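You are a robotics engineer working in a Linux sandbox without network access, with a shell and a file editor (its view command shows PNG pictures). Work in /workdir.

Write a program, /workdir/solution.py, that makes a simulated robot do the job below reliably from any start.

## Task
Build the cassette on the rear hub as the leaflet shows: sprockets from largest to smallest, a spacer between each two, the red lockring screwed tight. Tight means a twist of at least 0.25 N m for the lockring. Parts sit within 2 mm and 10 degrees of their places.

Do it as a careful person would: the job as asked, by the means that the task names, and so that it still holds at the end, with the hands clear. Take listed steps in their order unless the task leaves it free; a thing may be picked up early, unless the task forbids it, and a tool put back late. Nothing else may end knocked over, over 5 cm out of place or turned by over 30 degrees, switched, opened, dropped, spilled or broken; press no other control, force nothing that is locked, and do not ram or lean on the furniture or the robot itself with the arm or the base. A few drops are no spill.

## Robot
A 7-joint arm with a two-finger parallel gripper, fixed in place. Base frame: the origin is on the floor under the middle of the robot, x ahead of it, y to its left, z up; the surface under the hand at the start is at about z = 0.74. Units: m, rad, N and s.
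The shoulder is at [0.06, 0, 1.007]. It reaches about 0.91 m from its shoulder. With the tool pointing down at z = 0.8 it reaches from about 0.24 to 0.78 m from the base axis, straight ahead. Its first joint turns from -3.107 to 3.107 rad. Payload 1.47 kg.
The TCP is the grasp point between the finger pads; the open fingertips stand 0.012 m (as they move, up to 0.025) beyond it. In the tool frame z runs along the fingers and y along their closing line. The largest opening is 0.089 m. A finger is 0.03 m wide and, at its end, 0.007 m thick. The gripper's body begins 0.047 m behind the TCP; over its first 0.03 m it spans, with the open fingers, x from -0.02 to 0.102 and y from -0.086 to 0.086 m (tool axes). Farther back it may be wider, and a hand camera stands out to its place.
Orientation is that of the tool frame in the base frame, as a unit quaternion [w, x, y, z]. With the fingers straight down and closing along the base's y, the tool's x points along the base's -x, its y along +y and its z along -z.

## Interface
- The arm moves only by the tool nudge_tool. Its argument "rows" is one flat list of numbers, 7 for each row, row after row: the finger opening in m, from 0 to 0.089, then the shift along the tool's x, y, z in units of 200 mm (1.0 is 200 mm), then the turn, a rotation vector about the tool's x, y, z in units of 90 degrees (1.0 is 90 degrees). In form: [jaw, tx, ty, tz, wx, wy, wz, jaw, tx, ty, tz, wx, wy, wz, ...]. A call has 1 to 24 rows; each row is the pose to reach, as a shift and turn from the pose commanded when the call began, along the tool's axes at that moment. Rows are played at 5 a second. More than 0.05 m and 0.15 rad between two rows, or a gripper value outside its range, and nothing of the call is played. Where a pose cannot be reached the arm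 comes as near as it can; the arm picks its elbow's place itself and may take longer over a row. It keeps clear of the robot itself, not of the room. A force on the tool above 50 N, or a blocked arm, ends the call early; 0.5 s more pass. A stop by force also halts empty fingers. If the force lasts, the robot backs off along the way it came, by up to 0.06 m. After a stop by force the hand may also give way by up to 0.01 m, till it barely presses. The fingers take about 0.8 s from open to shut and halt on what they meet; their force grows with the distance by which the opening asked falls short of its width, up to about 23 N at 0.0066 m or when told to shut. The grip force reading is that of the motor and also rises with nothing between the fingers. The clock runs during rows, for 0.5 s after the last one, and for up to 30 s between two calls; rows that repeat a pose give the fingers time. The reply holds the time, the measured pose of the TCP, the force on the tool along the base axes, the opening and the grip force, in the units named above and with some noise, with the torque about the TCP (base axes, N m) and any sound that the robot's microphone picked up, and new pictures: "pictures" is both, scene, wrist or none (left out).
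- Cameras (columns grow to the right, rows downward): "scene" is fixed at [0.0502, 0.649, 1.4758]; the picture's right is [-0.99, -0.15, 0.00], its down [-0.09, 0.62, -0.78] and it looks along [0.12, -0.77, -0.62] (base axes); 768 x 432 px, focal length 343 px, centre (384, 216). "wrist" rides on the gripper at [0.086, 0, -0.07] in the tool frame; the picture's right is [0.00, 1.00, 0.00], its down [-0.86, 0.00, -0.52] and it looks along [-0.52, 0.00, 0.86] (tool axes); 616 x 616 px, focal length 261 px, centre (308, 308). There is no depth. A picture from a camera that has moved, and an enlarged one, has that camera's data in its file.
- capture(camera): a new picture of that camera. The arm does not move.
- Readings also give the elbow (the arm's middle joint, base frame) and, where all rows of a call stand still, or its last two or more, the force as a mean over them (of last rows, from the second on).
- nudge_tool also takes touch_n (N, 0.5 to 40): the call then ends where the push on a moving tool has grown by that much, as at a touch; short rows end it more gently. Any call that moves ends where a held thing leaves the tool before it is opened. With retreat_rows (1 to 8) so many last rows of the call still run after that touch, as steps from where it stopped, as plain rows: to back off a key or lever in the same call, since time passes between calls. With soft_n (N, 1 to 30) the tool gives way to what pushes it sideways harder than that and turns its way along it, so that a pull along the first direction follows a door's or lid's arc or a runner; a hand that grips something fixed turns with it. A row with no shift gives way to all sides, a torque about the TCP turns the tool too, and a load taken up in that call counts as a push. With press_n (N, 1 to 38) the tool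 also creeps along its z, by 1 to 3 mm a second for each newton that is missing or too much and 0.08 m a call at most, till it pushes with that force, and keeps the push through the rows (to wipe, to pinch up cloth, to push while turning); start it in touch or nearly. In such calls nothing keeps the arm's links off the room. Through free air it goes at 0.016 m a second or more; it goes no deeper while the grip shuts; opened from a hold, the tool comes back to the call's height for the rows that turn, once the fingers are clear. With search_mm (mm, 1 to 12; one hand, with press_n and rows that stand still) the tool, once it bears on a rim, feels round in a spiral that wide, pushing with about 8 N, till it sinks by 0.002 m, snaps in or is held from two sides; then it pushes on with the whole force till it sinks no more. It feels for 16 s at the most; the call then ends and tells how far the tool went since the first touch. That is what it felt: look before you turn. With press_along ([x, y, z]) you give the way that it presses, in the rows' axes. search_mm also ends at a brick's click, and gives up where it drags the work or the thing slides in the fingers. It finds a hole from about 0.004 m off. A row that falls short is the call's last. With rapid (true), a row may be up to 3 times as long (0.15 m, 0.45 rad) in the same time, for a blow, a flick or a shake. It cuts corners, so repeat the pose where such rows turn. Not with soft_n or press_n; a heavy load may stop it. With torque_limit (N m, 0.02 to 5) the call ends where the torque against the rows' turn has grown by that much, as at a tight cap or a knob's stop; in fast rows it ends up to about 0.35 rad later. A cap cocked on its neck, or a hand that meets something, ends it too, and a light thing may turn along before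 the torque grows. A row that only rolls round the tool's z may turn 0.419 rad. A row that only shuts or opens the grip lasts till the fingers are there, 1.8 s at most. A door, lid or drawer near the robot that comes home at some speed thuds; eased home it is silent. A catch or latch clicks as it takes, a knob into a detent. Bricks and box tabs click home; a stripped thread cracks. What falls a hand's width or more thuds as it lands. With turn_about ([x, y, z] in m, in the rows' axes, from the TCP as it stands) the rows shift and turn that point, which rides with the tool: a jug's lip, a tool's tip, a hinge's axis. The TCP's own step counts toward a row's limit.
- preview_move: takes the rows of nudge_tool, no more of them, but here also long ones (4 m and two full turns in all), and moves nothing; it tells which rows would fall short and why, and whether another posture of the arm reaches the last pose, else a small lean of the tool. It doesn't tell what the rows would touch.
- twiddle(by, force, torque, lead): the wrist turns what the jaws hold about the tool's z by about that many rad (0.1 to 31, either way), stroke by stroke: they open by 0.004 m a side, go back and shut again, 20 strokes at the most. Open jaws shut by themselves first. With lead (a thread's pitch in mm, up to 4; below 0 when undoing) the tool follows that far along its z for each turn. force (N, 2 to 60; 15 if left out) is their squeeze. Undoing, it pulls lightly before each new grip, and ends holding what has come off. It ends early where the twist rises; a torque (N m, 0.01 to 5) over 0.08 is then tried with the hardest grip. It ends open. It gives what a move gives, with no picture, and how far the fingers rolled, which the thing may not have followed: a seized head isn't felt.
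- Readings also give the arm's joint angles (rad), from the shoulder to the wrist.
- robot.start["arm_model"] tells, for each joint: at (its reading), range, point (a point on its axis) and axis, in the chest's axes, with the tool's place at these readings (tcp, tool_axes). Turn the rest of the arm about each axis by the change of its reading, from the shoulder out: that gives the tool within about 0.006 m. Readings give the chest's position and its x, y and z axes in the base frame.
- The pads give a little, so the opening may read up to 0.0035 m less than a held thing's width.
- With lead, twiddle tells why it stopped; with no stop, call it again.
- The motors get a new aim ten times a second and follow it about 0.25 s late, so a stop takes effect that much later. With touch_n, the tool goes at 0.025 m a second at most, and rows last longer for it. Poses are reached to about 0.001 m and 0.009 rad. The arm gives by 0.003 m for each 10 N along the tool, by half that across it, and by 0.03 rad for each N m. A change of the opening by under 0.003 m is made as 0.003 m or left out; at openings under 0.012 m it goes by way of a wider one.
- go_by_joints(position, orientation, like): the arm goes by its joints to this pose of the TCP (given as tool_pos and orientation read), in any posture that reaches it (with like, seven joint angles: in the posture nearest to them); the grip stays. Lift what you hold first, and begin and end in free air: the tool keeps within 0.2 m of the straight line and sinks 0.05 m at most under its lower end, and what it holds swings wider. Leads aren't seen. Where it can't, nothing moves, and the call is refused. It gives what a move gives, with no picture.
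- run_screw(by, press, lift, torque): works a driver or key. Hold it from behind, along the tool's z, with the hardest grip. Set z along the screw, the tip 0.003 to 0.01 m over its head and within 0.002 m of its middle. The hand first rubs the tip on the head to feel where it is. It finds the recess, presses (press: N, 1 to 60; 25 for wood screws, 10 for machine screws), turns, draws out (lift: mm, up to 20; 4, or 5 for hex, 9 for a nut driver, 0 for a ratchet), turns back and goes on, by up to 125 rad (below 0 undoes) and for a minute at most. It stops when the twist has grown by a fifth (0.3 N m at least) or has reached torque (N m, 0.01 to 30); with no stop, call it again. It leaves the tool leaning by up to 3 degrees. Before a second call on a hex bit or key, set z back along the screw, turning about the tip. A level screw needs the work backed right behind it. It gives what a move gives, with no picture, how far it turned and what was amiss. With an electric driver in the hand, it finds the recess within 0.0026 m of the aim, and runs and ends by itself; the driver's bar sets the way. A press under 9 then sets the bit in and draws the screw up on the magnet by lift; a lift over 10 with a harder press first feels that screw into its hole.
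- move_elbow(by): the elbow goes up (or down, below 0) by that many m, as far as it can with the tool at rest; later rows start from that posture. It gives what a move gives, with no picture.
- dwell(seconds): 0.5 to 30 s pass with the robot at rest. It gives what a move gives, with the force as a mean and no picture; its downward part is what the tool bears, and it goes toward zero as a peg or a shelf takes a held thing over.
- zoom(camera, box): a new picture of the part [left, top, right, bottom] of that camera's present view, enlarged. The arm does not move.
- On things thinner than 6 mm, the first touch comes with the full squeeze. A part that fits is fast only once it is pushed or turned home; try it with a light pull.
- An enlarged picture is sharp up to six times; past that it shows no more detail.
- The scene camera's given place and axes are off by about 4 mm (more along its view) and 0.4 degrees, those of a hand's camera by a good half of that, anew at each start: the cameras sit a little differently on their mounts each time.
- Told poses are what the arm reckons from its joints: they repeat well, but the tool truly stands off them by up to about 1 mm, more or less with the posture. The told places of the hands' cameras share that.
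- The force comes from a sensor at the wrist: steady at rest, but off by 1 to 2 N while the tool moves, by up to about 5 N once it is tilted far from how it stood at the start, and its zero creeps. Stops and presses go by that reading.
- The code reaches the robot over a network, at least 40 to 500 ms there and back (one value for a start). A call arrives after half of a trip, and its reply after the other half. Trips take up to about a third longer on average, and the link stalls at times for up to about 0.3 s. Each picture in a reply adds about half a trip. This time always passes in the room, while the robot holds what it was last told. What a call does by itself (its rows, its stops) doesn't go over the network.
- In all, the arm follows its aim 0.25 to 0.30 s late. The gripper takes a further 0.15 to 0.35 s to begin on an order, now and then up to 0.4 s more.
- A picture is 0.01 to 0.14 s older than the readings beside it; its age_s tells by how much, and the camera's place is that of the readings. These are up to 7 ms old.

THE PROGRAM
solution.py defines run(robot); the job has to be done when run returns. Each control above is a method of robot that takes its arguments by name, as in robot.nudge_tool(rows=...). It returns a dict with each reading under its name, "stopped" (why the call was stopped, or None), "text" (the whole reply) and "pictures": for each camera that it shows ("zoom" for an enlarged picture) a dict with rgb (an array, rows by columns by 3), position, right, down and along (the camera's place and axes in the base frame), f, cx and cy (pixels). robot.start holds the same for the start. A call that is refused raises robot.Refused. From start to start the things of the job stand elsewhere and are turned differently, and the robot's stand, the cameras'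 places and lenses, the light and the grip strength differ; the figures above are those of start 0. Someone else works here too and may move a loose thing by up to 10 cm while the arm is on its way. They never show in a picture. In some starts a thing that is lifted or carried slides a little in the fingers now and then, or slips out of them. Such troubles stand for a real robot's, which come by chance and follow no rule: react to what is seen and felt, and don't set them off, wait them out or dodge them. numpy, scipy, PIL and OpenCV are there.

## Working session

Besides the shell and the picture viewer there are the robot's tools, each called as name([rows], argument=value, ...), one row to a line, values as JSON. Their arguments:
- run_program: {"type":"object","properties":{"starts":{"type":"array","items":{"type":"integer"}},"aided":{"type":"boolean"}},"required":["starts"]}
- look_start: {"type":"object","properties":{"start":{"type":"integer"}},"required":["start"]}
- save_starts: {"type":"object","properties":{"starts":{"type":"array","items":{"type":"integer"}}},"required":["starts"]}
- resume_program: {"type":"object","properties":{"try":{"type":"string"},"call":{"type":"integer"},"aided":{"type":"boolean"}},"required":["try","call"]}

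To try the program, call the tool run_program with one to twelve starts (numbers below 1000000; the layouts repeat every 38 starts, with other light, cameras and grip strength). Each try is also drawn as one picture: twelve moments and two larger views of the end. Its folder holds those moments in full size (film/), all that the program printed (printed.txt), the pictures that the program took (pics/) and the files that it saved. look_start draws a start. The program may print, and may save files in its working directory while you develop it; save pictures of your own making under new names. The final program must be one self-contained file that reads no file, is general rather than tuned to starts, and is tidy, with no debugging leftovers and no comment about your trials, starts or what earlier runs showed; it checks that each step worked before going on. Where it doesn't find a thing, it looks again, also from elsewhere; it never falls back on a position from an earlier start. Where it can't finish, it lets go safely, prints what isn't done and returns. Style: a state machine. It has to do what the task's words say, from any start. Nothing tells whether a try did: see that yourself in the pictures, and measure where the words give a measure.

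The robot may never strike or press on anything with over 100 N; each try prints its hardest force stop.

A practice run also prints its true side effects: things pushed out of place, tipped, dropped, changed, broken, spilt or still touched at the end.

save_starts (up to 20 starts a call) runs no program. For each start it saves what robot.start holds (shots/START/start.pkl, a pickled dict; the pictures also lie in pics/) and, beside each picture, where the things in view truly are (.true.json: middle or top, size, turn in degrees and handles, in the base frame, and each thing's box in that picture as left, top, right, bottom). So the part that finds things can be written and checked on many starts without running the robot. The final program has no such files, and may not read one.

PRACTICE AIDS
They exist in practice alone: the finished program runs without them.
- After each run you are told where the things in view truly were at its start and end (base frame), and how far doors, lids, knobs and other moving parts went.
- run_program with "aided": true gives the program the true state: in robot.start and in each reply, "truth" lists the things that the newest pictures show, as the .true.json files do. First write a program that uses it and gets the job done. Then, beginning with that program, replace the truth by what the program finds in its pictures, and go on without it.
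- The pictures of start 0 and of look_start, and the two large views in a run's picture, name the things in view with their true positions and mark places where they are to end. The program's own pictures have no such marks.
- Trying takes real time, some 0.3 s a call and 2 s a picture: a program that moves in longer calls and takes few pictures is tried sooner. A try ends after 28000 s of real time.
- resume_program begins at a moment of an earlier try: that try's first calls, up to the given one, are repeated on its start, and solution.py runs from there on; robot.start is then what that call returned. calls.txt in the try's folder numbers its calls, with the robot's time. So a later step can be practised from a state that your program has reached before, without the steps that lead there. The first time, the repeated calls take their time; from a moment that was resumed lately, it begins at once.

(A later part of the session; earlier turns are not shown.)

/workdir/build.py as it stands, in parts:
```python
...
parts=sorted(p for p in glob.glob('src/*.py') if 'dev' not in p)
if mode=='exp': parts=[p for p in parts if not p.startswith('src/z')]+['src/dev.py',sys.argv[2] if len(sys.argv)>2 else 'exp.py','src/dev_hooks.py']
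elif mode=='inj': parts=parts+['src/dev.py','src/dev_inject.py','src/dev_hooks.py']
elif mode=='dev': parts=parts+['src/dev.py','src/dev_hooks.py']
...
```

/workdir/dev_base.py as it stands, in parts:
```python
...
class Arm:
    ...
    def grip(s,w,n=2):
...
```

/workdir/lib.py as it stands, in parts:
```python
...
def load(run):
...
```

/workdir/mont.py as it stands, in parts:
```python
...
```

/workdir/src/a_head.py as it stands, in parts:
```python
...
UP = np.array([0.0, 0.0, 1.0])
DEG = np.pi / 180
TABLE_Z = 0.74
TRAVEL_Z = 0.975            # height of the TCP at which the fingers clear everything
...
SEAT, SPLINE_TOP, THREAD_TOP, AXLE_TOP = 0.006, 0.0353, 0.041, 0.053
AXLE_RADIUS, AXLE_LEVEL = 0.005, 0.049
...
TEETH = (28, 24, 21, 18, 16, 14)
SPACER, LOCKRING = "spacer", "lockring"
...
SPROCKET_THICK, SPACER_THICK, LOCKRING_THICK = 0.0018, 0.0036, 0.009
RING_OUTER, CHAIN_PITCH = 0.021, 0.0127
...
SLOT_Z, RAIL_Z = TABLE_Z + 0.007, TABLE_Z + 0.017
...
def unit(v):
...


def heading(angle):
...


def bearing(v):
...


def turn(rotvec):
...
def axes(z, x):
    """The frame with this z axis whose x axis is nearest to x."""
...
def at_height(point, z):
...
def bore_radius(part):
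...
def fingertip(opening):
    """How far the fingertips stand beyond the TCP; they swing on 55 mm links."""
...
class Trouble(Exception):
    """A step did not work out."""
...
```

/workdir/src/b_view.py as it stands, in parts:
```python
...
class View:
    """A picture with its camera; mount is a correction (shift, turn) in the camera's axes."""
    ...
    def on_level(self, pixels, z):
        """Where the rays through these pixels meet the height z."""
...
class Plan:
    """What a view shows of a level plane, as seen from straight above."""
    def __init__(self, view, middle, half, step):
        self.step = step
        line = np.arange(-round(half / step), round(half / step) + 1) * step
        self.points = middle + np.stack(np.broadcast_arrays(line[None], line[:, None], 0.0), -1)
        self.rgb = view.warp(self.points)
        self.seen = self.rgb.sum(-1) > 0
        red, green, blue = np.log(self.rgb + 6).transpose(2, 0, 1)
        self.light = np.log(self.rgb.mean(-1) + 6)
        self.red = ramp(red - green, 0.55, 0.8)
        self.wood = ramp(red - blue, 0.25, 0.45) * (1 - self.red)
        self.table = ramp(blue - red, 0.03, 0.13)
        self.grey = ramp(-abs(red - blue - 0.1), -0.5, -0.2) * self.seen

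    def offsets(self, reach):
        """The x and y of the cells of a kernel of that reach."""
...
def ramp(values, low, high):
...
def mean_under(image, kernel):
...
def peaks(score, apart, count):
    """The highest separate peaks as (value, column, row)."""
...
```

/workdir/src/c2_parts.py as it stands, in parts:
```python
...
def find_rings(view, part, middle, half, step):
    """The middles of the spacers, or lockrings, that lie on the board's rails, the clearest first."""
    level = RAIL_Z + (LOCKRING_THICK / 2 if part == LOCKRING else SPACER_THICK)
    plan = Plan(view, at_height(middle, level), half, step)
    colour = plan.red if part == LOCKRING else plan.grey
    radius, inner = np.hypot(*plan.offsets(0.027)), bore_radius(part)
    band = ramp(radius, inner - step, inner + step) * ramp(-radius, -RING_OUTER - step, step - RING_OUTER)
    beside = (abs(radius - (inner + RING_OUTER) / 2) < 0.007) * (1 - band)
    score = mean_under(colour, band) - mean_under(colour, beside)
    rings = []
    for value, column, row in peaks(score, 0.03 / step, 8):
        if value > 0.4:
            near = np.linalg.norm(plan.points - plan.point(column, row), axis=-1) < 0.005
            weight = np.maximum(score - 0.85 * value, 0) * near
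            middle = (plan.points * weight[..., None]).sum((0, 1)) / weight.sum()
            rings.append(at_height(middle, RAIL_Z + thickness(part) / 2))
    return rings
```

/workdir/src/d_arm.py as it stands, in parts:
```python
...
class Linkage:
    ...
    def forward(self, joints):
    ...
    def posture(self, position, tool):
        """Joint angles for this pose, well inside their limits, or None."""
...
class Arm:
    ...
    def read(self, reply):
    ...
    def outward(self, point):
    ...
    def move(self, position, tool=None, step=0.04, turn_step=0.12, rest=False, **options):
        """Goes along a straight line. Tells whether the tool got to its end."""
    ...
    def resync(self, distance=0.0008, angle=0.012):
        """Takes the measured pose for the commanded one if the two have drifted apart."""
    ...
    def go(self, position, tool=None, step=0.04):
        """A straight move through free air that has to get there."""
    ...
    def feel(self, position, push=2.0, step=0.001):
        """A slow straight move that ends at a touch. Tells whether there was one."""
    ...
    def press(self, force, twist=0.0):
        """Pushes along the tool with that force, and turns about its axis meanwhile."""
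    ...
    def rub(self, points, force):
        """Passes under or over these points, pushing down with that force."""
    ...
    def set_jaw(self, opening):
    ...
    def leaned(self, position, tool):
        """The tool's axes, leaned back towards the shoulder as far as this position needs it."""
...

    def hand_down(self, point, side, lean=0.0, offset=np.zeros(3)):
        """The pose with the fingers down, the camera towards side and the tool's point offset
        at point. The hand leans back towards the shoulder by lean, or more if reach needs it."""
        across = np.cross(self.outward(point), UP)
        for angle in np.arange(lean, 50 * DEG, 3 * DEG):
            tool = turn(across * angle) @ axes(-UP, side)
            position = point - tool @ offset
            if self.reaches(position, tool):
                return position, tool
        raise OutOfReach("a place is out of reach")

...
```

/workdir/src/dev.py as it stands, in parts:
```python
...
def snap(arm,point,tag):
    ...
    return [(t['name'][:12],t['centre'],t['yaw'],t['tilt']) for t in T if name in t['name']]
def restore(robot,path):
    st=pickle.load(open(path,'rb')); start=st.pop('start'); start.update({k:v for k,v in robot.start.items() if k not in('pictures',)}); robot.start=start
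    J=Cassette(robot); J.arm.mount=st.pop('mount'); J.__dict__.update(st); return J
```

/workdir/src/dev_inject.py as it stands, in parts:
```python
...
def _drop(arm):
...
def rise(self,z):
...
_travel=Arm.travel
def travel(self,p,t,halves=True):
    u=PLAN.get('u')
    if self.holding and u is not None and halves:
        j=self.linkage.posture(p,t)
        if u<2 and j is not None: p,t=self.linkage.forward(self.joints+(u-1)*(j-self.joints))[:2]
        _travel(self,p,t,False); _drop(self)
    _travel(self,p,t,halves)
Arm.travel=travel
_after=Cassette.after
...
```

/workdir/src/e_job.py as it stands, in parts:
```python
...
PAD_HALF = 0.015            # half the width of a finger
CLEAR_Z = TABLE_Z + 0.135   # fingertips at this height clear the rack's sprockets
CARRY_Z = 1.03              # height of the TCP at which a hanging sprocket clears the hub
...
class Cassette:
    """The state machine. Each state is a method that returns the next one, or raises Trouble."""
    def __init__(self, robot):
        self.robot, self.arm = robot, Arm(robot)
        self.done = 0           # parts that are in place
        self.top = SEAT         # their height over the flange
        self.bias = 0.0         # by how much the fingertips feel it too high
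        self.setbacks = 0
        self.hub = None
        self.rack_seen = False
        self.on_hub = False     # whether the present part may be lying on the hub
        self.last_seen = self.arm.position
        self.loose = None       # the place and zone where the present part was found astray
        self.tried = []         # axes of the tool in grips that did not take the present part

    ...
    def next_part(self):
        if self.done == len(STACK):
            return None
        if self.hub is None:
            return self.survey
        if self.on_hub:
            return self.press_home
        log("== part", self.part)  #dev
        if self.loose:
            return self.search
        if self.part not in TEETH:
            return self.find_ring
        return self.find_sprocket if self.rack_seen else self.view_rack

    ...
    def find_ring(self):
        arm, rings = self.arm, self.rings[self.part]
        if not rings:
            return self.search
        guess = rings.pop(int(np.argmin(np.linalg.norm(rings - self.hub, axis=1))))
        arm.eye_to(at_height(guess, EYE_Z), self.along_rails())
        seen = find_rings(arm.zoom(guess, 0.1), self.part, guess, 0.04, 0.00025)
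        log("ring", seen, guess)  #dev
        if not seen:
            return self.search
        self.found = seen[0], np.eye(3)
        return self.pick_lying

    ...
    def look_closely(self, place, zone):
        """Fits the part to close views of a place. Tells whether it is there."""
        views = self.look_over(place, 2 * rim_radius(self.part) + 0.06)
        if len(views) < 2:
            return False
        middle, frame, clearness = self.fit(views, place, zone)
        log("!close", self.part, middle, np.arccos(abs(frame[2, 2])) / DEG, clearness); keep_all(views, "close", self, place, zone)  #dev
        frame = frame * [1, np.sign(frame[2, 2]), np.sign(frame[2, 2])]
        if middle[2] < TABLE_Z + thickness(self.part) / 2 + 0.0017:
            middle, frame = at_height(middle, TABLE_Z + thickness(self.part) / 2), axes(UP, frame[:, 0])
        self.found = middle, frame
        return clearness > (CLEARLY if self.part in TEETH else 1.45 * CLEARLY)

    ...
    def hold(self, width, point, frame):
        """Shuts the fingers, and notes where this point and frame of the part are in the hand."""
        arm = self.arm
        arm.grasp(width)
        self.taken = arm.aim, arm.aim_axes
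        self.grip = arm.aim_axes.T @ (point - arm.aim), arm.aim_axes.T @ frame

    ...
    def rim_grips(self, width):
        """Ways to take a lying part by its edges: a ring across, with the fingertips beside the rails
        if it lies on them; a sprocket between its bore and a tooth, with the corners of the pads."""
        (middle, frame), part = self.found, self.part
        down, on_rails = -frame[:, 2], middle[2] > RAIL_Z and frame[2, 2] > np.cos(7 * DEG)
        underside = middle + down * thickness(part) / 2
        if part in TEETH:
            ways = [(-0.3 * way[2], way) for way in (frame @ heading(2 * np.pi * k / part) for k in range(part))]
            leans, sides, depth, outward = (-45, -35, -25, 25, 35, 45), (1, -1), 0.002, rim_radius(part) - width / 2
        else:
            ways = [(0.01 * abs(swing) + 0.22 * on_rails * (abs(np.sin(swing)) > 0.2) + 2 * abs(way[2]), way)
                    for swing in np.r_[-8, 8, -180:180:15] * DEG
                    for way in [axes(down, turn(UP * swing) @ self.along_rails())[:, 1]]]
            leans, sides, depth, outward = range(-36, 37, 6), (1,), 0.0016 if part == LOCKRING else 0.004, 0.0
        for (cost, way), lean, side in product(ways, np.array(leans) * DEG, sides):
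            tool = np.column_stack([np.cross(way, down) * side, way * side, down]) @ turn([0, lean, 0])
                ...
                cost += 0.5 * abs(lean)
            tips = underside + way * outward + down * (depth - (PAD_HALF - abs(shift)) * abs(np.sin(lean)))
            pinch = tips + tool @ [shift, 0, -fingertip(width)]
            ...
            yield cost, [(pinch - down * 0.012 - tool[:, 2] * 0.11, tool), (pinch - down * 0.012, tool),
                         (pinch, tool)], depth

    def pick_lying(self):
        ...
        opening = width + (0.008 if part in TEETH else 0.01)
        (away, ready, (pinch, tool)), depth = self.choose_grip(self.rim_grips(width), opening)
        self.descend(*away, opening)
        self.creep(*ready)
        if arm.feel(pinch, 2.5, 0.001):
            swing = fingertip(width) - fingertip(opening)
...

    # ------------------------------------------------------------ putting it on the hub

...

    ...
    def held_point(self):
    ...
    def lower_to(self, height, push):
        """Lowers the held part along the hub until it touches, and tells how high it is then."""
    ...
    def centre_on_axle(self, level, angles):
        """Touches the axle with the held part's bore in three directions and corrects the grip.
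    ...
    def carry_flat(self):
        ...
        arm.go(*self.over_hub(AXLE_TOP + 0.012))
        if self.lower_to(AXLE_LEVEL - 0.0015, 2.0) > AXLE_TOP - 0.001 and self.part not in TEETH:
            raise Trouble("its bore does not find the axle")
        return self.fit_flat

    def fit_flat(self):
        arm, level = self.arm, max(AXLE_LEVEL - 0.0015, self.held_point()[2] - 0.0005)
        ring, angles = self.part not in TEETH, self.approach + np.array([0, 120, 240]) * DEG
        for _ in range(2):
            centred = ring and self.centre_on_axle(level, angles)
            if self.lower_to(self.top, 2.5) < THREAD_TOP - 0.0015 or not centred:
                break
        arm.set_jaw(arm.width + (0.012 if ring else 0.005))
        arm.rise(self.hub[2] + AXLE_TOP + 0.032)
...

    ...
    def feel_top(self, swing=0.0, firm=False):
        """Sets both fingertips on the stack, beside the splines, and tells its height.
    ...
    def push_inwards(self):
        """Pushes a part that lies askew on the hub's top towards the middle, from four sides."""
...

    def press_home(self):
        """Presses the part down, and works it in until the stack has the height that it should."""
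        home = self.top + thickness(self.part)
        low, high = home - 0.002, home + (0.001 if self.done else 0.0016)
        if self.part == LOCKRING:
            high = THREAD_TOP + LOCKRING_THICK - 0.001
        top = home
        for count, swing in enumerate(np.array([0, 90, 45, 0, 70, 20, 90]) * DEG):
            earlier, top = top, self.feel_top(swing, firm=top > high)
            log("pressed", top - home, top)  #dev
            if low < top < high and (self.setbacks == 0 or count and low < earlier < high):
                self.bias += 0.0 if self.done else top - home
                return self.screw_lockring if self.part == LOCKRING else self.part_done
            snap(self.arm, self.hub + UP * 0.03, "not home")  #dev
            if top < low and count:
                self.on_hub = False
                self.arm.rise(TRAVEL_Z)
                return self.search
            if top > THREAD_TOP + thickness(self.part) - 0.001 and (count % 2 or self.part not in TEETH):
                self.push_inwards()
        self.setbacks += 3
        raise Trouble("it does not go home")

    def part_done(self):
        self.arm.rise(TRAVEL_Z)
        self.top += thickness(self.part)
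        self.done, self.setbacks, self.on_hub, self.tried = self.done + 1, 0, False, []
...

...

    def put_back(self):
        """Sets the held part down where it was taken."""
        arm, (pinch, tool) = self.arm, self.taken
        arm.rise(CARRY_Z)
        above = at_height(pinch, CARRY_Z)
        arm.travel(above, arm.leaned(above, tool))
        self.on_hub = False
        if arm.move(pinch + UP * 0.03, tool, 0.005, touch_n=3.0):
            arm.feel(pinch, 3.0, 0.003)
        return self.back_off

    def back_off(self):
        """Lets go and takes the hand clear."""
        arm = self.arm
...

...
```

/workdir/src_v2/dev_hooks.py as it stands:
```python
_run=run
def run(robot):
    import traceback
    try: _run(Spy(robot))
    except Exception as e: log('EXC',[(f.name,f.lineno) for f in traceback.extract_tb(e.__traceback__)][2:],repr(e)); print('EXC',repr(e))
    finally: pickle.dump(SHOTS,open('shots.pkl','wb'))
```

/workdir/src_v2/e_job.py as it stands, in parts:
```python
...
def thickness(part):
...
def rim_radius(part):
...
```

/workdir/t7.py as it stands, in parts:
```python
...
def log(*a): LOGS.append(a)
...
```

```bash
cd /workdir && cat > t11.py <<'E'
from lib import *
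import re
def scores(view,part,middle,half,step,colourf):
    level = RAIL_Z + (LOCKRING_THICK / 2 if part == LOCKRING else SPACER_THICK)
    plan = Plan(view, at_height(middle, level), half, step)
    colour=colourf(plan)
    radius, inner = np.hypot(*plan.offsets(0.027)), bore_radius(part)
    band = ramp(radius, inner - step, inner + step) * ramp(-radius, -RING_OUTER - step, step - RING_OUTER)
    beside = (abs(radius - (inner + RING_OUTER) / 2) < 0.007) * (1 - band)
    score = mean_under(colour, band) - mean_under(colour, beside)
    return np.array([p[0] for p in peaks(score,.03/step,7)])
def rb(plan):
    r,g,b=np.log(plan.rgb+6).transpose(2,0,1); return r-b
def new(plan):
    w=rb(plan); ref=np.median(w[plan.wood>.5]) if (plan.wood>.5).any() else 1.0
    return ramp(-abs(w-.15*ref),-.65*ref,-.25*ref)*plan.seen*(1-plan.red)
def wide(plan): return ramp(-abs(rb(plan)-.15),-.65,-.2)*plan.seen*(1-plan.red)
def dark(plan): return ramp(np.median(plan.light[plan.wood>.5])-plan.light,.3,.9)*plan.seen*(1-plan.red)
def both(plan): return (new(plan)+dark(plan))/2
def both2(plan): return (plan.grey+dark(plan))/2
R=[]
for d in sorted(glob.glob('runs/047_*')+glob.glob('runs/03[0-8]_*')):
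    try:
        S,_=load(d[5:]); t=[l for l in open(d+'/log.txt') if 'survey' in l][0]; n=[float(x) for x in re.findall(r'-?\d+\.\d*',t)]; board=np.array(n[:3])
        Z=[View(x['pic']) for x in S if x['tag']=='zoom'][:2]
        mid=lambda v:v.on_level(np.array([[308.,308]]),.75)[0]
        v=min(Z,key=lambda v:np.linalg.norm(mid(v)-board)); u=max(Z,key=lambda v:np.linalg.norm(mid(v)-board)); rack=mid(u)
    except Exception as e: continue
    if np.linalg.norm(mid(v)-board)>.08: continue
    R.append([(scores(v,SPACER,board,.14,.001,f)[4],max(scores(v,SPACER,board,.14,.001,f)[5],scores(u,SPACER,rack,.14,.001,f)[0])) for f in (lambda p:p.grey,new,wide,dark,both,both2)]+[(scores(v,LOCKRING,board,.14,.001,lambda p:p.red)[:2])])
R=np.array(R); np.set_printoptions(precision=2); print(len(R)); print(np.sort(R[...,0],0)[:4]); print(np.sort(R[...,1],0)[-3:])
E
python3 t11.py; cat t7.py
```

```text
37
[[0.25 0.48 0.41 0.31 0.46 0.4  0.42]
 [0.42 0.53 0.46 0.33 0.5  0.46 0.49]
 [0.46 0.61 0.47 0.35 0.53 0.46 0.49]
 [0.5  0.61 0.52 0.38 0.53 0.53 0.5 ]]
[[0.24 0.24 0.24 0.28 0.19 0.19 0.22]
 [0.29 0.29 0.29 0.28 0.19 0.2  0.25]
 [0.3  0.3  0.3  0.32 0.21 0.21 0.26]]
exec(open('lib.py').read()); import t_col
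LOGS=[]
def log(*a): LOGS.append(a)
NAMES={'twenty-e':28,'twenty-f':24,'twenty-o':21,'eighteen':18,'sixteen ':16,'fourteen':14}
for i in range(38):
    class R: start=pickle.load(open(f'shots/{i}/start.pkl','rb'))
    J=Cassette(R); T=t_col.truth(i); sc=View(R.start['pictures']['scene'])
    S={NAMES[t['name'][:8]]:t for t in T if 'tooth' in t['name']}; G=[t for t in T if t['name'] in('sprocket spacer','lockring')]
    J.rack_yaw=np.mean([t['yaw'] for t in S.values()])*DEG; J.rack=np.zeros(3); p=next(iter(S)); J.rack=np.array(S[p]['centre'])-J.slot(p)
    J.board=np.mean([t['centre'] for t in G],0); J.rails=G[0]['yaw']*DEG
    feet=find_red_feet(sc,np.array([.45,0,0]),.9); mid=(J.rack+J.board)/2; f=min(feet,key=lambda f:np.linalg.norm((f-mid)[:2]))
    if i==14: f=[.61,.4]
    J.hub=np.array([round((f[0]-.01)/.05)*.05+.01,round(f[1]/.05)*.05,.852]); out=J.arm.outward(J.hub); J.spline=.17; J.approach=bearing(out)+50*DEG
    sp=sorted([np.array(t['centre']) for t in G if 'spacer' in t['name']],key=lambda c:np.linalg.norm(c-J.hub)); o=[]; t0=time.time()
    for J.done,p in enumerate(STACK):
        J.top=SEAT+sum(map(thickness,STACK[:J.done])); LOGS.clear(); J.tried=[]
        try:
            if p in TEETH:
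                J.found=J.slot(p),Rotation.from_euler('ZXZ',[J.rack_yaw,93*DEG,10*DEG]).as_matrix(); poses,(pt,fr)=J.choose_grip(J.face_grips(),NARROW_JAW); ref=-heading(J.rack_yaw)
            else:
                c=[np.array(t['centre']) for t in G if t['name']=='lockring'] if p==LOCKRING else sp[J.done//2:]
                if not c: continue
                J.found=pt,fr=c[0],np.eye(3); poses,_=J.choose_grip(J.rim_grips(.042),.052); ref=J.along_rails()
            P,tool=poses[-1]; J.grip=tool.T@(pt-P),tool.T@fr
            J.line_up((lambda t:t[:,2]@heading(J.approach)) if p in TEETH else (lambda t:t[:,0]@heading(J.approach)+3*t[:,2]@out))
            lean=np.arccos(-tool[2,2].clip(-1))/DEG; sw=wrap(bearing(tool[:,0])-bearing(ref))/DEG; ok=J.arm.reaches(*J.over_hub(.049))
            if lean>4 or abs(sw)>3 or LOGS[0][3]<.006 or not ok: o.append('%s:l%.0f,s%.0f%s%s'%(str(p)[:2],lean,sw,'' if LOGS[0][3]>.006 else ' TIGHT%.3f'%LOGS[0][3],'' if ok else ' NOHUB'))
        except Trouble as e: o.append(f'{p} FAIL')
    if o: print(i,' '.join(o),'%.0fs'%(time.time()-t0))
```

```bash
cd /workdir && cp -r src src_v3 && python3 - <<'E'
def rep(a,b):
    global s
    assert s.count(a)==1,(s.count(a),a); s=s.replace(a,b)
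p='src/b_view.py'; s=open(p).read()
rep('''        self.light = np.log(self.rgb.mean(-1) + 6)
''','''        self.light, self.warmth = np.log(self.rgb.mean(-1) + 6), red - blue
''')
rep('''        self.wood = ramp(red - blue, 0.25, 0.45) * (1 - self.red)
        self.table = ramp(blue - red, 0.03, 0.13)
        self.grey = ramp(-abs(red - blue - 0.1), -0.5, -0.2) * self.seen
''','''        self.wood = ramp(self.warmth, 0.25, 0.45) * (1 - self.red)
        self.table = ramp(-self.warmth, 0.03, 0.13)

    def black(self):
        """Where it is darker and greyer than the wood in view."""
        wood = self.wood >= min(0.5, self.wood.max())
        grey = ramp(-abs(self.warmth / max(0.6, np.median(self.warmth[wood])) - 0.15), -0.65, -0.25)
        dark = ramp(np.median(self.light[wood]) - self.light, 0.3, 0.9)
        return (grey + dark) / 2 * (1 - self.red) * self.seen
''')
open(p,'w').write(s)
p='src/c2_parts.py'; s=open(p).read()
rep("else plan.grey","else plan.black()"); rep("if value > 0.4:","if value > 0.33:")
open(p,'w').write(s)

p='src/d_arm.py'; s=open(p).read()
a=s.index('    def travel(self'); b=s.index('    def hand_down')
s=s[:a]+'''    def travel(self, position, tool):
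        """Goes through free air into the standard posture for this pose.
        While the robot finds no way there, the arm goes a part of it by a straight move."""
        joints = self.linkage.posture(position, tool)
        x, y, z, w = Rotation.from_matrix(tool).as_quat()
        for parts in range(0 if joints is None else 6, 1, -1):
            try:
                self.read(self.robot.go_by_joints(position=position.tolist(), like=joints.tolist(),
                                                  orientation=[float(v) for v in (w, x, y, z)]))
            except self.robot.Refused:
                point, frame = self.linkage.forward(self.joints + (joints - self.joints) / parts)[:2]
                self.move(at_height(point, max(point[2], min(position[2], self.position[2]) - 0.01)), frame)
                continue
            self.aim, self.aim_axes = position, tool
            if self.reply["stopped"] or np.linalg.norm(self.position - position) > 0.008:
                self.aim, self.aim_axes = self.position, self.axes
                raise Trouble("the arm was stopped on its way")
            return
        self.go(position, tool)

'''+s[b:]
open(p,'w').write(s)

p='src/e_job.py'; s=open(p).read()
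rep('''        self.loose = None ''','''        self.seat = None        # a free place on the rails, and the pose that took a ring from it
        self.loose = None ''')
rep("guess = rings.pop(int(np.argmin(np.linalg.norm(rings - self.hub, axis=1))))","guess = rings.pop(int(np.argmax(np.linalg.norm(rings - self.hub, axis=1))))")
rep('''        if middle[2] < TABLE_Z + thickness(self.part) / 2 + 0.0017:
            middle, frame = at_height(middle, TABLE_Z + thickness(self.part) / 2), axes(UP, frame[:, 0])
''','''        underside = middle[2] - thickness(self.part) / 2
        on_rails = self.part not in TEETH and frame[2, 2] > np.cos(7 * DEG) and abs(underside - RAIL_Z) < 0.0045
        if on_rails or underside < TABLE_Z + 0.0017:
            middle = at_height(middle, (RAIL_Z if on_rails else TABLE_Z) + thickness(self.part) / 2)
            frame = axes(UP, frame[:, 0])
''')
rep("0.0016 if part == LOCKRING else 0.004, 0.0","-0.0029 if part == LOCKRING else 0.0022, 0.0")
a=s.index('        if arm.feel(pinch, 2.5, 0.001):'); b=s.index('    # ------------------------------------------------------------ putting it on the hub')
s=s[:a]+'''        shallow = arm.feel(pinch, 2.5, 0.001)
        if shallow:
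            swing = fingertip(width) - fingertip(opening)
            log("!floor", np.linalg.norm(pinch - arm.aim) + swing - depth)  #dev
            if np.linalg.norm(pinch - arm.aim) + swing - depth > thickness(part) + 0.0012:
                raise Trouble("the fingers met something")
            arm.move(arm.aim + unit(pinch - ready[0]) * (0.0015 if part in TEETH else 0.001 - swing))
        self.hold(width, *self.found)
        log("held", arm.width, width)  #dev
        arm.go(ready[0], step=0.004)
        arm.go(away[0], step=0.02)
        self.loose, self.tried = None, []
        arm.rise(TRAVEL_Z)
        middle = self.found[0]
        if part == SPACER and not shallow and abs(middle[2] - SPACER_THICK / 2 - RAIL_Z) < 0.001:
            self.seat = self.taken
        elif part == SPACER and self.seat and np.linalg.norm(self.seat[0] - middle) > 0.02:
            self.taken = self.seat
            return self.put_back
        return self.carry_flat

'''+s[b:]
rep("self.taken = arm.aim, arm.aim_axes","self.taken = point, arm.aim, arm.aim_axes")
rep('''            centred = ring and self.centre_on_axle(level, angles)
''','''            centred = ring and self.centre_on_axle(level, angles)
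            if ring and not centred and self.setbacks < 3:
                raise Trouble("it has shifted in the fingers")
''')
a=s.index('    def press_home(self):'); b=s.index('    def part_done')
s=s[:a]+'''    def press_home(self):
        """Presses the part down, and works it in until the stack has the height that it should.
        After any mishap a spacer has to be felt all round, since it might lie beside the splines."""
        home = self.top + thickness(self.part)
        low, high = home - 0.0018, home + (0.001 if self.done else 0.0016)
        if self.part == LOCKRING:
            high = THREAD_TOP + LOCKRING_THICK - 0.001
        tops = [home]
        for count in range(9):
            tops.append(self.feel_top(count % 3 * 60 * DEG, firm=tops[-1] > high))
            log("pressed", tops[-1] - home, tops[-1])  #dev
            needed = 3 if self.part == SPACER and (self.setbacks or min(tops) < low) else 1
            if count + 1 >= needed and all(low < top < high for top in tops[-needed:]):
                self.bias += 0.0 if self.done else tops[-1] - home
                return self.screw_lockring if self.part == LOCKRING else self.part_done
            snap(self.arm, self.hub + UP * 0.03, "not home")  #dev
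            if sum(top < low for top in tops) > 1:
                self.on_hub = False
                self.arm.rise(TRAVEL_Z)
                return self.search
            if tops[-1] > THREAD_TOP + thickness(self.part) - 0.001 and (count % 2 or self.part not in TEETH):
                self.push_inwards()
        self.setbacks += 2
        raise Trouble("it does not go home")

'''+s[b:]
a=s.index('    def put_back(self):'); b=s.index('    def back_off')
s=s[:a]+'''    def put_back(self):
        """Sets the held part down where it was taken, or a spacer on a free place, to take it anew."""
        arm, (place, pinch, tool) = self.arm, self.taken
        arm.rise(CARRY_Z if self.part in TEETH else TRAVEL_Z)
        above = at_height(pinch, arm.aim[2])
        arm.travel(above, arm.leaned(above, tool))
        self.on_hub = False
        if arm.move(pinch + UP * 0.03, tool, 0.005, touch_n=3.0):
            arm.feel(pinch, 3.0 if self.part in TEETH else 6.0, 0.002)
        self.rings.get(self.part, []).append(place)
        return self.back_off

'''+s[b:]
open(p,'w').write(s)
p='src/dev_inject.py'; s=open(p).read()
a=s.index('def travel('); b=s.index('Arm.travel=travel')
s=s[:a]+'''def travel(self,p,t):
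    u=PLAN.get('u')
    if self.holding and u is not None:
        j=self.linkage.posture(p,t)
        if u<2 and j is not None: p,t=self.linkage.forward(self.joints+(u-1)*(j-self.joints))[:2]
        _travel(self,p,t); _drop(self)
    _travel(self,p,t)
'''+s[b:]
open(p,'w').write(s)
E
sed -i 's/key=lambda c:np.linalg.norm(c-J.hub))/key=lambda c:-np.linalg.norm(c-J.hub))/' t7.py; python3 build.py dev && python3 t7.py 2>&1 | cut -c1-200
```

```text
dev 1460 lines
3 lo:l6,s0 1s
4 sp:l0,s-75 lo:l6,s0 1s
7 24:l9,s0 1s
8 lo:l6,s0 1s
12 sp:l0,s-8 sp:l12,s-8 1s
13 sp:l6,s0 lo:l12,s0 1s
14 24:l7,s0 21:l4,s0 1s
15 sp:l6,s0 lo:l12,s0 1s
16 28:l12,s-1 lo:l6,s8 1s
18 lo:l12,s8 1s
22 sp:l6,s0 lo:l6,s0 1s
25 24:l18,s1 21:l7,s0 1s
26 lo:l12,s8 1s
29 sp:l6,s0 lo:l12,s0 1s
30 sp:l0,s-75 1s
33 lo:l6,s0 1s
```

```bash
cd /workdir && python3 - <<'E'
def rep(a,b):
    global s
    assert s.count(a)==1,(s.count(a),a); s=s.replace(a,b)
p='src/e_job.py'; s=open(p).read()
rep('''CLEAR_Z = TABLE''','''OVERREACH = 0.002           # the fingertips reach this far under a part that is held by its edges
DOME_TOP = 0.0438           # over the flange: fingertips at this height clear the hub beside its axle
CLEAR_Z = TABLE''')
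rep("leans, sides, depth, outward = (-45, -35, -25, 25, 35, 45), (1, -1), 0.002, rim_radius(part) - width / 2","leans, sides, outward = (-45, -35, -25, 25, 35, 45), (1, -1), rim_radius(part) - width / 2")
rep("leans, sides, depth, outward = range(-36, 37, 6), (1,), -0.0029 if part == LOCKRING else 0.0022, 0.0","leans, sides, outward = range(-36, 37, 6), (1,), 0.0")
rep("down * (depth - (PAD_HALF","down * (OVERREACH - (PAD_HALF")
rep('''                         (pinch, tool)], depth
''','''                         (pinch, tool)], None
''')
rep("(away, ready, (pinch, tool)), depth = self","(away, ready, (pinch, tool)), _ = self")
rep('''log("!floor", np.linalg.norm(pinch - arm.aim) + swing - depth)''','''log("!floor", np.linalg.norm(pinch - arm.aim) + swing - OVERREACH)''')
rep("+ swing - depth > thickness(part) + 0.0012","+ swing - OVERREACH > thickness(part) + 0.0012")
rep('''        if self.lower_to(AXLE_LEVEL - 0.0015, 2.0) > AXLE_TOP - 0.001 and self.part not in TEETH:
            raise Trouble("its bore does not find the axle")
''','''        level = DOME_TOP + OVERREACH + thickness(self.part) / 2
        if self.lower_to(level, 2.0) > level + 0.003 and self.part not in TEETH:
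            raise Trouble("its bore does not find the axle")
''')
rep('''        arm, level = self.arm, max(AXLE_LEVEL - 0.0015, self.held_point()[2] - 0.0005)
''','''        arm, level = self.arm, (self.arm.aim + self.arm.aim_axes @ self.grip[0] - self.hub)[2]
''')
rep('''        log("== part", self.part)  #dev
''','''        log("== part", self.part); checkpoint(self)  #dev
''')
open(p,'w').write(s)
p='src/dev.py'; s=open(p).read()
a=s.index('def restore(')
s=s[:a]+'''STATES={}
def checkpoint(job):
    import copy
    st={k:copy.deepcopy(v) for k,v in job.__dict__.items() if k not in('robot','arm')}; st['mount']=job.arm.mount; st['start']=job.robot.start
    STATES[CALLS[0]]=st; pickle.dump(STATES,open('states.pkl','wb'))
def restore(robot,path,call=None):
    st=pickle.load(open(path,'rb')); st=st if call is None else st[max(k for k in st if k<=call)]
    start=st.pop('start'); start.update({k:v for k,v in robot.start.items() if k not in('pictures',)}); robot.start=start
    J=Cassette(robot); J.arm.mount=st.pop('mount'); J.__dict__.update(st); return J
'''
open(p,'w').write(s)
E
grep -v '^ ' runs/047_start97/log.txt | grep -E "hub|survey|^\[1[1-4][0-9]\]" | cut -c1-170; sed -n '136,143p' runs/047_start97/trace.txt | cut -c1-170; grep -c REFUSED runs/047_start97/trace.txt; grep "pressed" runs/047_start97/log.txt | head -2
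```

```text
[5] survey [0.568 0.29  0.75 ] [0.244 0.558 0.75 ] 5 1
[17] hub [0.5029 0.5025 0.8514] 14.9559 [ 0.0017 -0.0026 -0.0024  0.0002  0.003  -0.001 ] 0.0 6
[115] pressed 0.0002 0.0134
[116] == part spacer
[118] ring [array([0.4907, 0.3124, 0.7588])] [0.4856 0.3129 0.7588]
[118] grip [ 0.  0. -1.] -42.0 0.0327
[124] held 0.0412 0.042
[130] lowered 0.0474 0.0475
[137] felt [ 0.8 -0.2 -0. ] 0.013 0.0002
[139] lowered 0.0355 0.0132
[145] pressed 0.017 0.0338
[146] snap not home
[149] pressed 0.0203 0.0371
136 nudge_tool {'touch_n': 1.5} (22, [0.0, -18.1, 18.7, 0.0, 0.0, 0.0, 0.0]) -> 298.9 [0.5157, 0.4978, 0.9174] F [-0.1, 0.0, 0.4] T [0.0, 0.01, 0.0] w 0.0412 J  stopped i
137 nudge_tool {} (5, [0.0, 9.5, -9.8, 0.0, 0.0, 0.0, 0.0]) -> 300.6 [0.5024, 0.5019, 0.9173] F [0.11, -0.01, 0.03] T [-0.02, 0.03, 0.0] w 0.0412 J   
138 nudge_tool {} (3, [0.0, -0.4, 0.8, 0.6, -0.0, 0.2, -0.3]) -> 301.8 [0.5037, 0.5017, 0.9163] F [0.13, 0.04, -0.09] T [-0.02, 0.01, 0.0] w 0.0412 J   
139 nudge_tool {'touch_n': 2.5} (22, [0.0, 0.0, 0.0, 21.6, 0.0, 0.0, 0.0]) -> 305.4 [0.5039, 0.5026, 0.9047] F [-0.2, 0.0, 0.0] T [-0.06, 0.01, 0.0] w 0.0412 J  stopped i
140 nudge_tool {} (3, [53.2, 0.0, 0.0, 0.0, 0.0, 0.0, 0.0]) -> 307.0 [0.5039, 0.5025, 0.9047] F [0.01, 0.18, 0.09] T [-0.05, 0.01, 0.0] w 0.0533 J   
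141 nudge_tool {} (4, [53.2, -0.0, -0.0, -31.7, 0.0, 0.0, 0.0]) -> 308.5 [0.5038, 0.5022, 0.9365] F [-0.09, -0.25, 0.13] T [0.01, 0.01, 0.0] w 0.0533 J   
142 nudge_tool {} (18, [38.0, 0.8, -0.2, 0.2, 0.0, 0.0, 104.2]) -> 312.8 [0.5032, 0.5032, 0.9368] F [0.07, 0.13, -0.05] T [-0.02, 0.01, 0.01] w 0.0384 J   
143 nudge_tool {'touch_n': 3.0} (22, [38.0, -0.2, 0.4, 26.2, 0.0, 0.0, 0.0]) -> 318.0 [0.5031, 0.5025, 0.9107] F [0.0, -0.4, 0.9] T [-0.04, 0.04, -0.01] w 0.0384 J   
2
[52] pressed 0.0007 0.0085
[83] pressed 0.0001 0.0115
```

save_starts(starts=[97])

```text
shots/97: start.pkl, pics/000_scene.true.json, pics/000_wrist.true.json
```

```bash
cd /workdir && cat > exp.py <<'E'
def sp(job):
    T=[t for t in job.robot.capture(camera='wrist').get('truth',[]) if 'sprocket spacer' in t['name'] and np.linalg.norm((np.array(t['centre'])-job.hub)[:2])<.06]
    return [(np.round((np.array(t['centre'])-job.hub)*1e3).tolist(),t['tilt']) for t in T]
def touch(job,swing,how):
    arm, tool = job.arm, turn(UP * swing) @ job.hub_tool
    arm.jaw=.038; tips = job.hub + UP * (fingertip(arm.jaw) + job.bias)
    arm.go(tips + UP * (AXLE_TOP + 0.007), tool)
    arm.feel(tips + UP * (job.top - 0.005), 3.0, 0.0012); first=arm.position[2]-tips[2]
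    if first>job.top+.0048:
        if how=='twist': arm.press(3.0,50*DEG)
        if how=='rub':
            arm.rub([tips+.0016*heading(a) for a in np.arange(1,17)*np.pi/4]+[tips],3.0)
        if how=='both':
            arm.rub([tips+.0016*heading(a) for a in np.arange(1,9)*np.pi/4]+[tips],3.0); arm.press(3.0,50*DEG)
    top=arm.position[2]-tips[2]; w=arm.width; arm.rise(tips[2]+AXLE_TOP+.007)
    log('touch',how,round(swing/DEG),first,top,w); return top
def run(robot):
    start=pickle.load(open('/workdir/shots/97/start.pkl','rb')); start.update({k:v for k,v in robot.start.items() if k!='pictures'}); robot.start=start
    job=Cassette(robot); arm=job.arm; job.hub=np.array([.5029,.5025,.8514]); job.done=3; job.top=.0132; job.bias=.0007
    job.approach=bearing(arm.outward(job.hub))+50*DEG; job.hub_tool=axes(-UP,heading(job.approach-np.pi/2)); rng=np.random.default_rng(1)
    for how in ['twist','rub','both']*5:
        s=sp(job); n=0
        for k in range(6):
            if touch(job,k%3*60*DEG,how)<job.top+.0048: break
            n+=1
        log('RES',how,n,s,sp(job))
        if n==6: continue
        arm.jaw=.052; low=job.hub+UP*(job.top+job.bias+fingertip(.042)); arm.go(low+UP*.05,job.hub_tool); arm.feel(low-UP*.002,2.5,.0015); arm.set_jaw(0.0)
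        if abs(arm.width-.041)>.003: log('no ring',arm.width); arm.set_jaw(.052); arm.rise(low[2]+.05); continue
        arm.move(low+UP*.030,step=.003,soft_n=2.); arm.resync(0,0); off=.0013*(job.hub_tool@heading(rng.choice([0,np.pi])+rng.uniform(-.7,.7)))
        arm.go(low+UP*.028+off,job.hub_tool); arm.feel(low+UP*.015+off,2.5); log('stop',arm.position-low+UP*(job.top+.0018))
        arm.set_jaw(.052); arm.rise(low[2]+.05)
E
python3 build.py exp
```

```text
exp 1491 lines
```

resume_program(try="047_start97", call=139, aided=true)

```text
start 97: the program ran to its end; ended at 473 s after 68 calls; force stops 0; side effects: none; picture: runs/049_start97/film.png
truly, at the start (base frame, m): twenty-eight tooth sprocket middle [0.315, 0.596, 0.806], turned -11.0 degrees; sprocket spacer middle [0.49, 0.312, 0.759], turned -41.0 degrees; twenty-four tooth sprocket middle [0.192, 0.618, 0.798], turned -11.0 degrees; sprocket spacer middle [0.547, 0.263, 0.759], turned -41.0 degrees; twenty-one tooth sprocket middle [0.183, 0.569, 0.793], turned -11.0 degrees; sprocket spacer middle [0.604, 0.214, 0.759], turned -41.0 degrees; eighteen tooth sprocket middle [0.306, 0.547, 0.787], turned -11.0 degrees; sprocket spacer middle [0.54, 0.369, 0.759], turned -41.0 degrees; sixteen tooth sprocket middle [0.298, 0.5, 0.783], turned -10.0 degrees; sprocket spacer middle [0.596, 0.32, 0.759], turned -41.0 degrees; fourteen tooth sprocket middle [0.175, 0.522, 0.779], turned -10.0 degrees; lockring middle [0.653, 0.272, 0.761], turned -41.0 degrees
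truly, at the end (base frame, m): twenty-eight tooth sprocket middle [0.502, 0.502, 0.859], turned -165.0 degrees; sprocket spacer middle [0.502, 0.503, 0.884], turned 85.0 degrees; twenty-four tooth sprocket middle [0.502, 0.502, 0.864], turned -165.0 degrees; sprocket spacer middle [0.547, 0.263, 0.759], turned -41.0 degrees; twenty-one tooth sprocket middle [0.183, 0.569, 0.793], turned -11.0 degrees; eighteen tooth sprocket middle [0.306, 0.547, 0.787], turned -11.0 degrees; sixteen tooth sprocket middle [0.298, 0.5, 0.783], turned -10.0 degrees; sprocket spacer middle [0.596, 0.32, 0.759], turned -41.0 degrees; fourteen tooth sprocket middle [0.175, 0.522, 0.779], turned -10.0 degrees; lockring middle [0.653, 0.272, 0.761], turned -41.0 degrees; leaflet middle [0.649, 0.669, 0.873], turned -35.0 degrees; spacer board middle [0.572, 0.292, 0.748], turned -41.0 degrees; sprocket rack middle [0.247, 0.56, 0.751], turned -10.0 degrees
EXC Trouble('the arm was stopped on its way')
```

```bash
cd /workdir; cut -c1-170 runs/048_start97/log.txt
```

```text
cut: runs/048_start97/log.txt: No such file or directory
```

```bash
cd /workdir && cut -c1-170 runs/049_start97/log.txt; tail -22 runs/049_start97/trace.txt | cut -c1-190
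```

```text
[7] touch twist 0 0.033 0.0167 0.0384
[8] RES twist 0 [([-1.0, -0.0, 32.0], 11), ([-1.0, -0.0, 11.0], 0)] [([-1.0, -0.0, 16.0], 0), ([-1.0, -0.0, 11.0], 0)]
[15] stop [ 0.0006 -0.0004  0.0342]
[22] touch rub 0 0.0168 0.0168 0.0375
[23] RES rub 0 [([-1.0, -0.0, 16.0], 0), ([-1.0, -0.0, 11.0], 0)] [([-1.0, -0.0, 16.0], 0), ([-1.0, -0.0, 11.0], 0)]
[30] stop [-0.0007 -0.0006  0.0351]
[37] touch both 0 0.0169 0.0169 0.0375
[38] RES both 0 [([-1.0, -0.0, 32.0], 10), ([-1.0, -0.0, 11.0], 0)] [([-1.0, -0.0, 16.0], 0), ([-1.0, -0.0, 11.0], 0)]
[45] stop [-0.0009 -0.0005  0.0366]
[52] touch twist 0 0.0167 0.0167 0.0375
[53] RES twist 0 [([-1.0, -0.0, 16.0], 0), ([-1.0, -0.0, 11.0], 0)] [([-1.0, -0.0, 16.0], 0), ([-1.0, -0.0, 11.0], 0)]
[60] stop [-0.0011  0.      0.0358]
[68] EXC [('touch', 1468), ('rise', 685), ('go', 635)] Trouble('the arm was stopped on its way')
47 nudge_tool {} (4, [52.0, -0.1, -0.1, -28.4, 0.0, 0.0, 0.0]) -> 424.5 [0.5018, 0.502, 0.9391] F [-0.06, -0.17, 0.26] T [0.02, -0.01, -0.01] w 0.0515 J   
48 capture {'camera': 'wrist'}  -> None None F None T None w None J   
49 nudge_tool {} (3, [38.0, 1.0, -0.3, 2.8, -0.1, 0.2, 0.1]) -> 426.0 [0.5027, 0.503, 0.936] F [0.11, 0.02, -0.05] T [-0.01, 0.02, 0.0] w 0.0375 J   
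50 nudge_tool {'touch_n': 3.0} (22, [38.0, 0.0, -0.0, 25.9, 0.0, 0.0, 0.0]) -> 431.1 [0.5026, 0.5028, 0.9106] F [0.0, 0.2, 0.1] T [-0.02, 0.0, 0.01] w 0.0375 J   
51 nudge_tool {'touch_n': 3.0} (22, [38.0, 0.0, -0.0, 25.9, 0.0, 0.0, 0.0]) -> 435.4 [0.5033, 0.5032, 0.8929] F [-0.2, 0.1, 0.7] T [-0.07, 0.01, 0.0] w 0.0375 J  stopped in row 18: the force
52 nudge_tool {} (4, [38.0, -0.0, 0.0, -43.3, 0.0, 0.0, 0.0]) -> 436.8 [0.5023, 0.5027, 0.9362] F [-0.06, 0.06, 0.16] T [-0.02, 0.01, 0.0] w 0.0375 J   
53 capture {'camera': 'wrist'}  -> None None F None T None w None J   
54 nudge_tool {} (3, [52.0, -0.0, 0.0, -2.8, -0.0, 0.0, 0.0]) -> 438.4 [0.5023, 0.5026, 0.9393] F [0.15, 0.13, -0.18] T [-0.03, 0.02, -0.01] w 0.0515 J   
55 nudge_tool {'touch_n': 2.5} (22, [52.0, 0.0, -0.0, 32.7, 0.0, 0.0, 0.0]) -> 443.4 [0.5026, 0.5028, 0.9058] F [-0.1, 0.0, -0.2] T [0.0, 0.0, 0.0] w 0.0515 J   
56 nudge_tool {'touch_n': 2.5} (13, [52.0, 0.0, -0.0, 19.3, 0.0, 0.0, 0.0]) -> 447.0 [0.5027, 0.503, 0.8878] F [0.1, -0.1, 0.3] T [-0.02, 0.05, 0.0] w 0.0515 J  stopped in row 13: the force 
57 nudge_tool {} (3, [0.0, 0.0, 0.0, 0.0, 0.0, 0.0, 0.0]) -> 449.1 [0.5031, 0.5025, 0.8892] F [0.55, -0.58, 1.99] T [-0.07, -0.01, 0.01] w 0.0415 J   
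58 nudge_tool {'soft_n': 2.0} (11, [0.0, -0.0, 0.0, -31.2, 0.0, 0.0, 0.0]) -> 451.9 [0.5027, 0.5023, 0.9195] F [0.1, 0.2, -0.1] T [-0.02, 0.01, 0.0] w 0.0415 J   
59 nudge_tool {} (3, [0.0, -1.1, -0.0, 2.5, 0.0, -0.1, -0.3]) -> 453.2 [0.5017, 0.5024, 0.9163] F [0.02, 0.29, -0.25] T [-0.03, -0.01, 0.0] w 0.0415 J   
60 nudge_tool {'touch_n': 2.5} (14, [0.0, -0.0, 0.0, 13.0, 0.0, 0.0, 0.0]) -> 455.8 [0.5018, 0.5025, 0.9098] F [0.5, -0.2, -0.2] T [-0.03, 0.0, 0.0] w 0.0415 J  stopped in row 10: the force 
61 nudge_tool {} (3, [52.0, 0.0, 0.0, 0.0, 0.0, 0.0, 0.0]) -> 457.5 [0.5017, 0.5027, 0.91] F [0.03, 0.17, -0.32] T [-0.03, -0.01, 0.0] w 0.0515 J   
62 nudge_tool {} (4, [52.0, 0.0, -0.0, -29.2, 0.0, 0.0, 0.0]) -> 459.0 [0.5017, 0.5027, 0.9395] F [-0.2, 0.03, 0.12] T [-0.03, -0.02, 0.0] w 0.0515 J   
63 capture {'camera': 'wrist'}  -> None None F None T None w None J   
64 nudge_tool {} (3, [38.0, 1.3, -0.1, 2.8, 0.0, -0.0, 0.0]) -> 460.4 [0.5029, 0.5026, 0.9374] F [0.06, 0.17, -0.14] T [-0.02, 0.02, 0.0] w 0.0375 J   
65 nudge_tool {'touch_n': 3.0} (22, [38.0, -0.1, 0.0, 25.9, 0.0, 0.0, 0.0]) -> 465.5 [0.5031, 0.5027, 0.9121] F [0.0, -1.0, 2.6] T [-0.05, -0.02, 0.0] w 0.0381 J   
66 nudge_tool {'touch_n': 3.0} (22, [38.0, -0.1, 0.0, 25.9, 0.0, 0.0, 0.0]) -> 467.4 [0.5037, 0.5013, 0.9079] F [1.1, -2.5, 1.2] T [-0.02, -0.01, 0.0] w 0.0384 J  stopped in row 6: the force
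67 nudge_tool {'press_n': 3.0} (17, [38.0, -0.0, 0.0, -0.0, 0.0, 0.0, 0.0]) -> 471.4 [0.5032, 0.5018, 0.9055] F [-2.7, -3.8, 3.7] T [0.05, 0.08, 0.04] w 0.0403 J   
68 nudge_tool {} (4, [38.0, 0.1, 0.0, -30.7, 0.0, 0.0, 0.0]) -> 472.5 [0.5025, 0.5028, 0.9307] F [0.3, -0.1, -1.1] T [0.02, 0.06, 0.0] w 0.0335 J  stopped in row 3: the held thing left the t
```

```bash
cd /workdir && ls && wc -l src/* && cat build.py
```

```text
build.py
dev2.py
dev_base.py
exp.py
geo.py
good_035.py
hubfit0.py
hubfit1.py
kin.py
kin_body.py
lib.py
loose.py
mont.py
pics
rep.py
runs
shots
snaps.py
solution.py
src
src_v1
src_v2
src_v3
start0
t10.py
t11.py
t2.py
t3.py
t4.py
t5.py
t6.py
t7.py
t8.py
t9.py
t_col.py
v
  118 src/a_head.py
  116 src/b_view.py
   73 src/c1_hub.py
  196 src/c2_parts.py
  238 src/d_arm.py
   46 src/dev.py
    6 src/dev_hooks.py
   34 src/dev_inject.py
  666 src/e_job.py
   10 src/z_run.py
 1503 total
import sys,glob
# build.py exp  -> src pieces + dev + exp.py ; build.py final -> only src pieces
mode=sys.argv[1] if len(sys.argv)>1 else 'exp'
parts=sorted(p for p in glob.glob('src/*.py') if 'dev' not in p)
if mode=='exp': parts=[p for p in parts if not p.startswith('src/z')]+['src/dev.py',sys.argv[2] if len(sys.argv)>2 else 'exp.py','src/dev_hooks.py']
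elif mode=='inj': parts=parts+['src/dev.py','src/dev_inject.py','src/dev_hooks.py']
elif mode=='dev': parts=parts+['src/dev.py','src/dev_hooks.py']
txt=''.join(open(p).read() for p in parts)
if mode=='final': txt=''.join(l for l in txt.splitlines(True) if not l.rstrip().endswith('#dev'))
open('solution.py','w').write(txt.rstrip()+'\n')
compile(txt,'solution.py','exec'); print(mode,len(txt.splitlines()),'lines')
```

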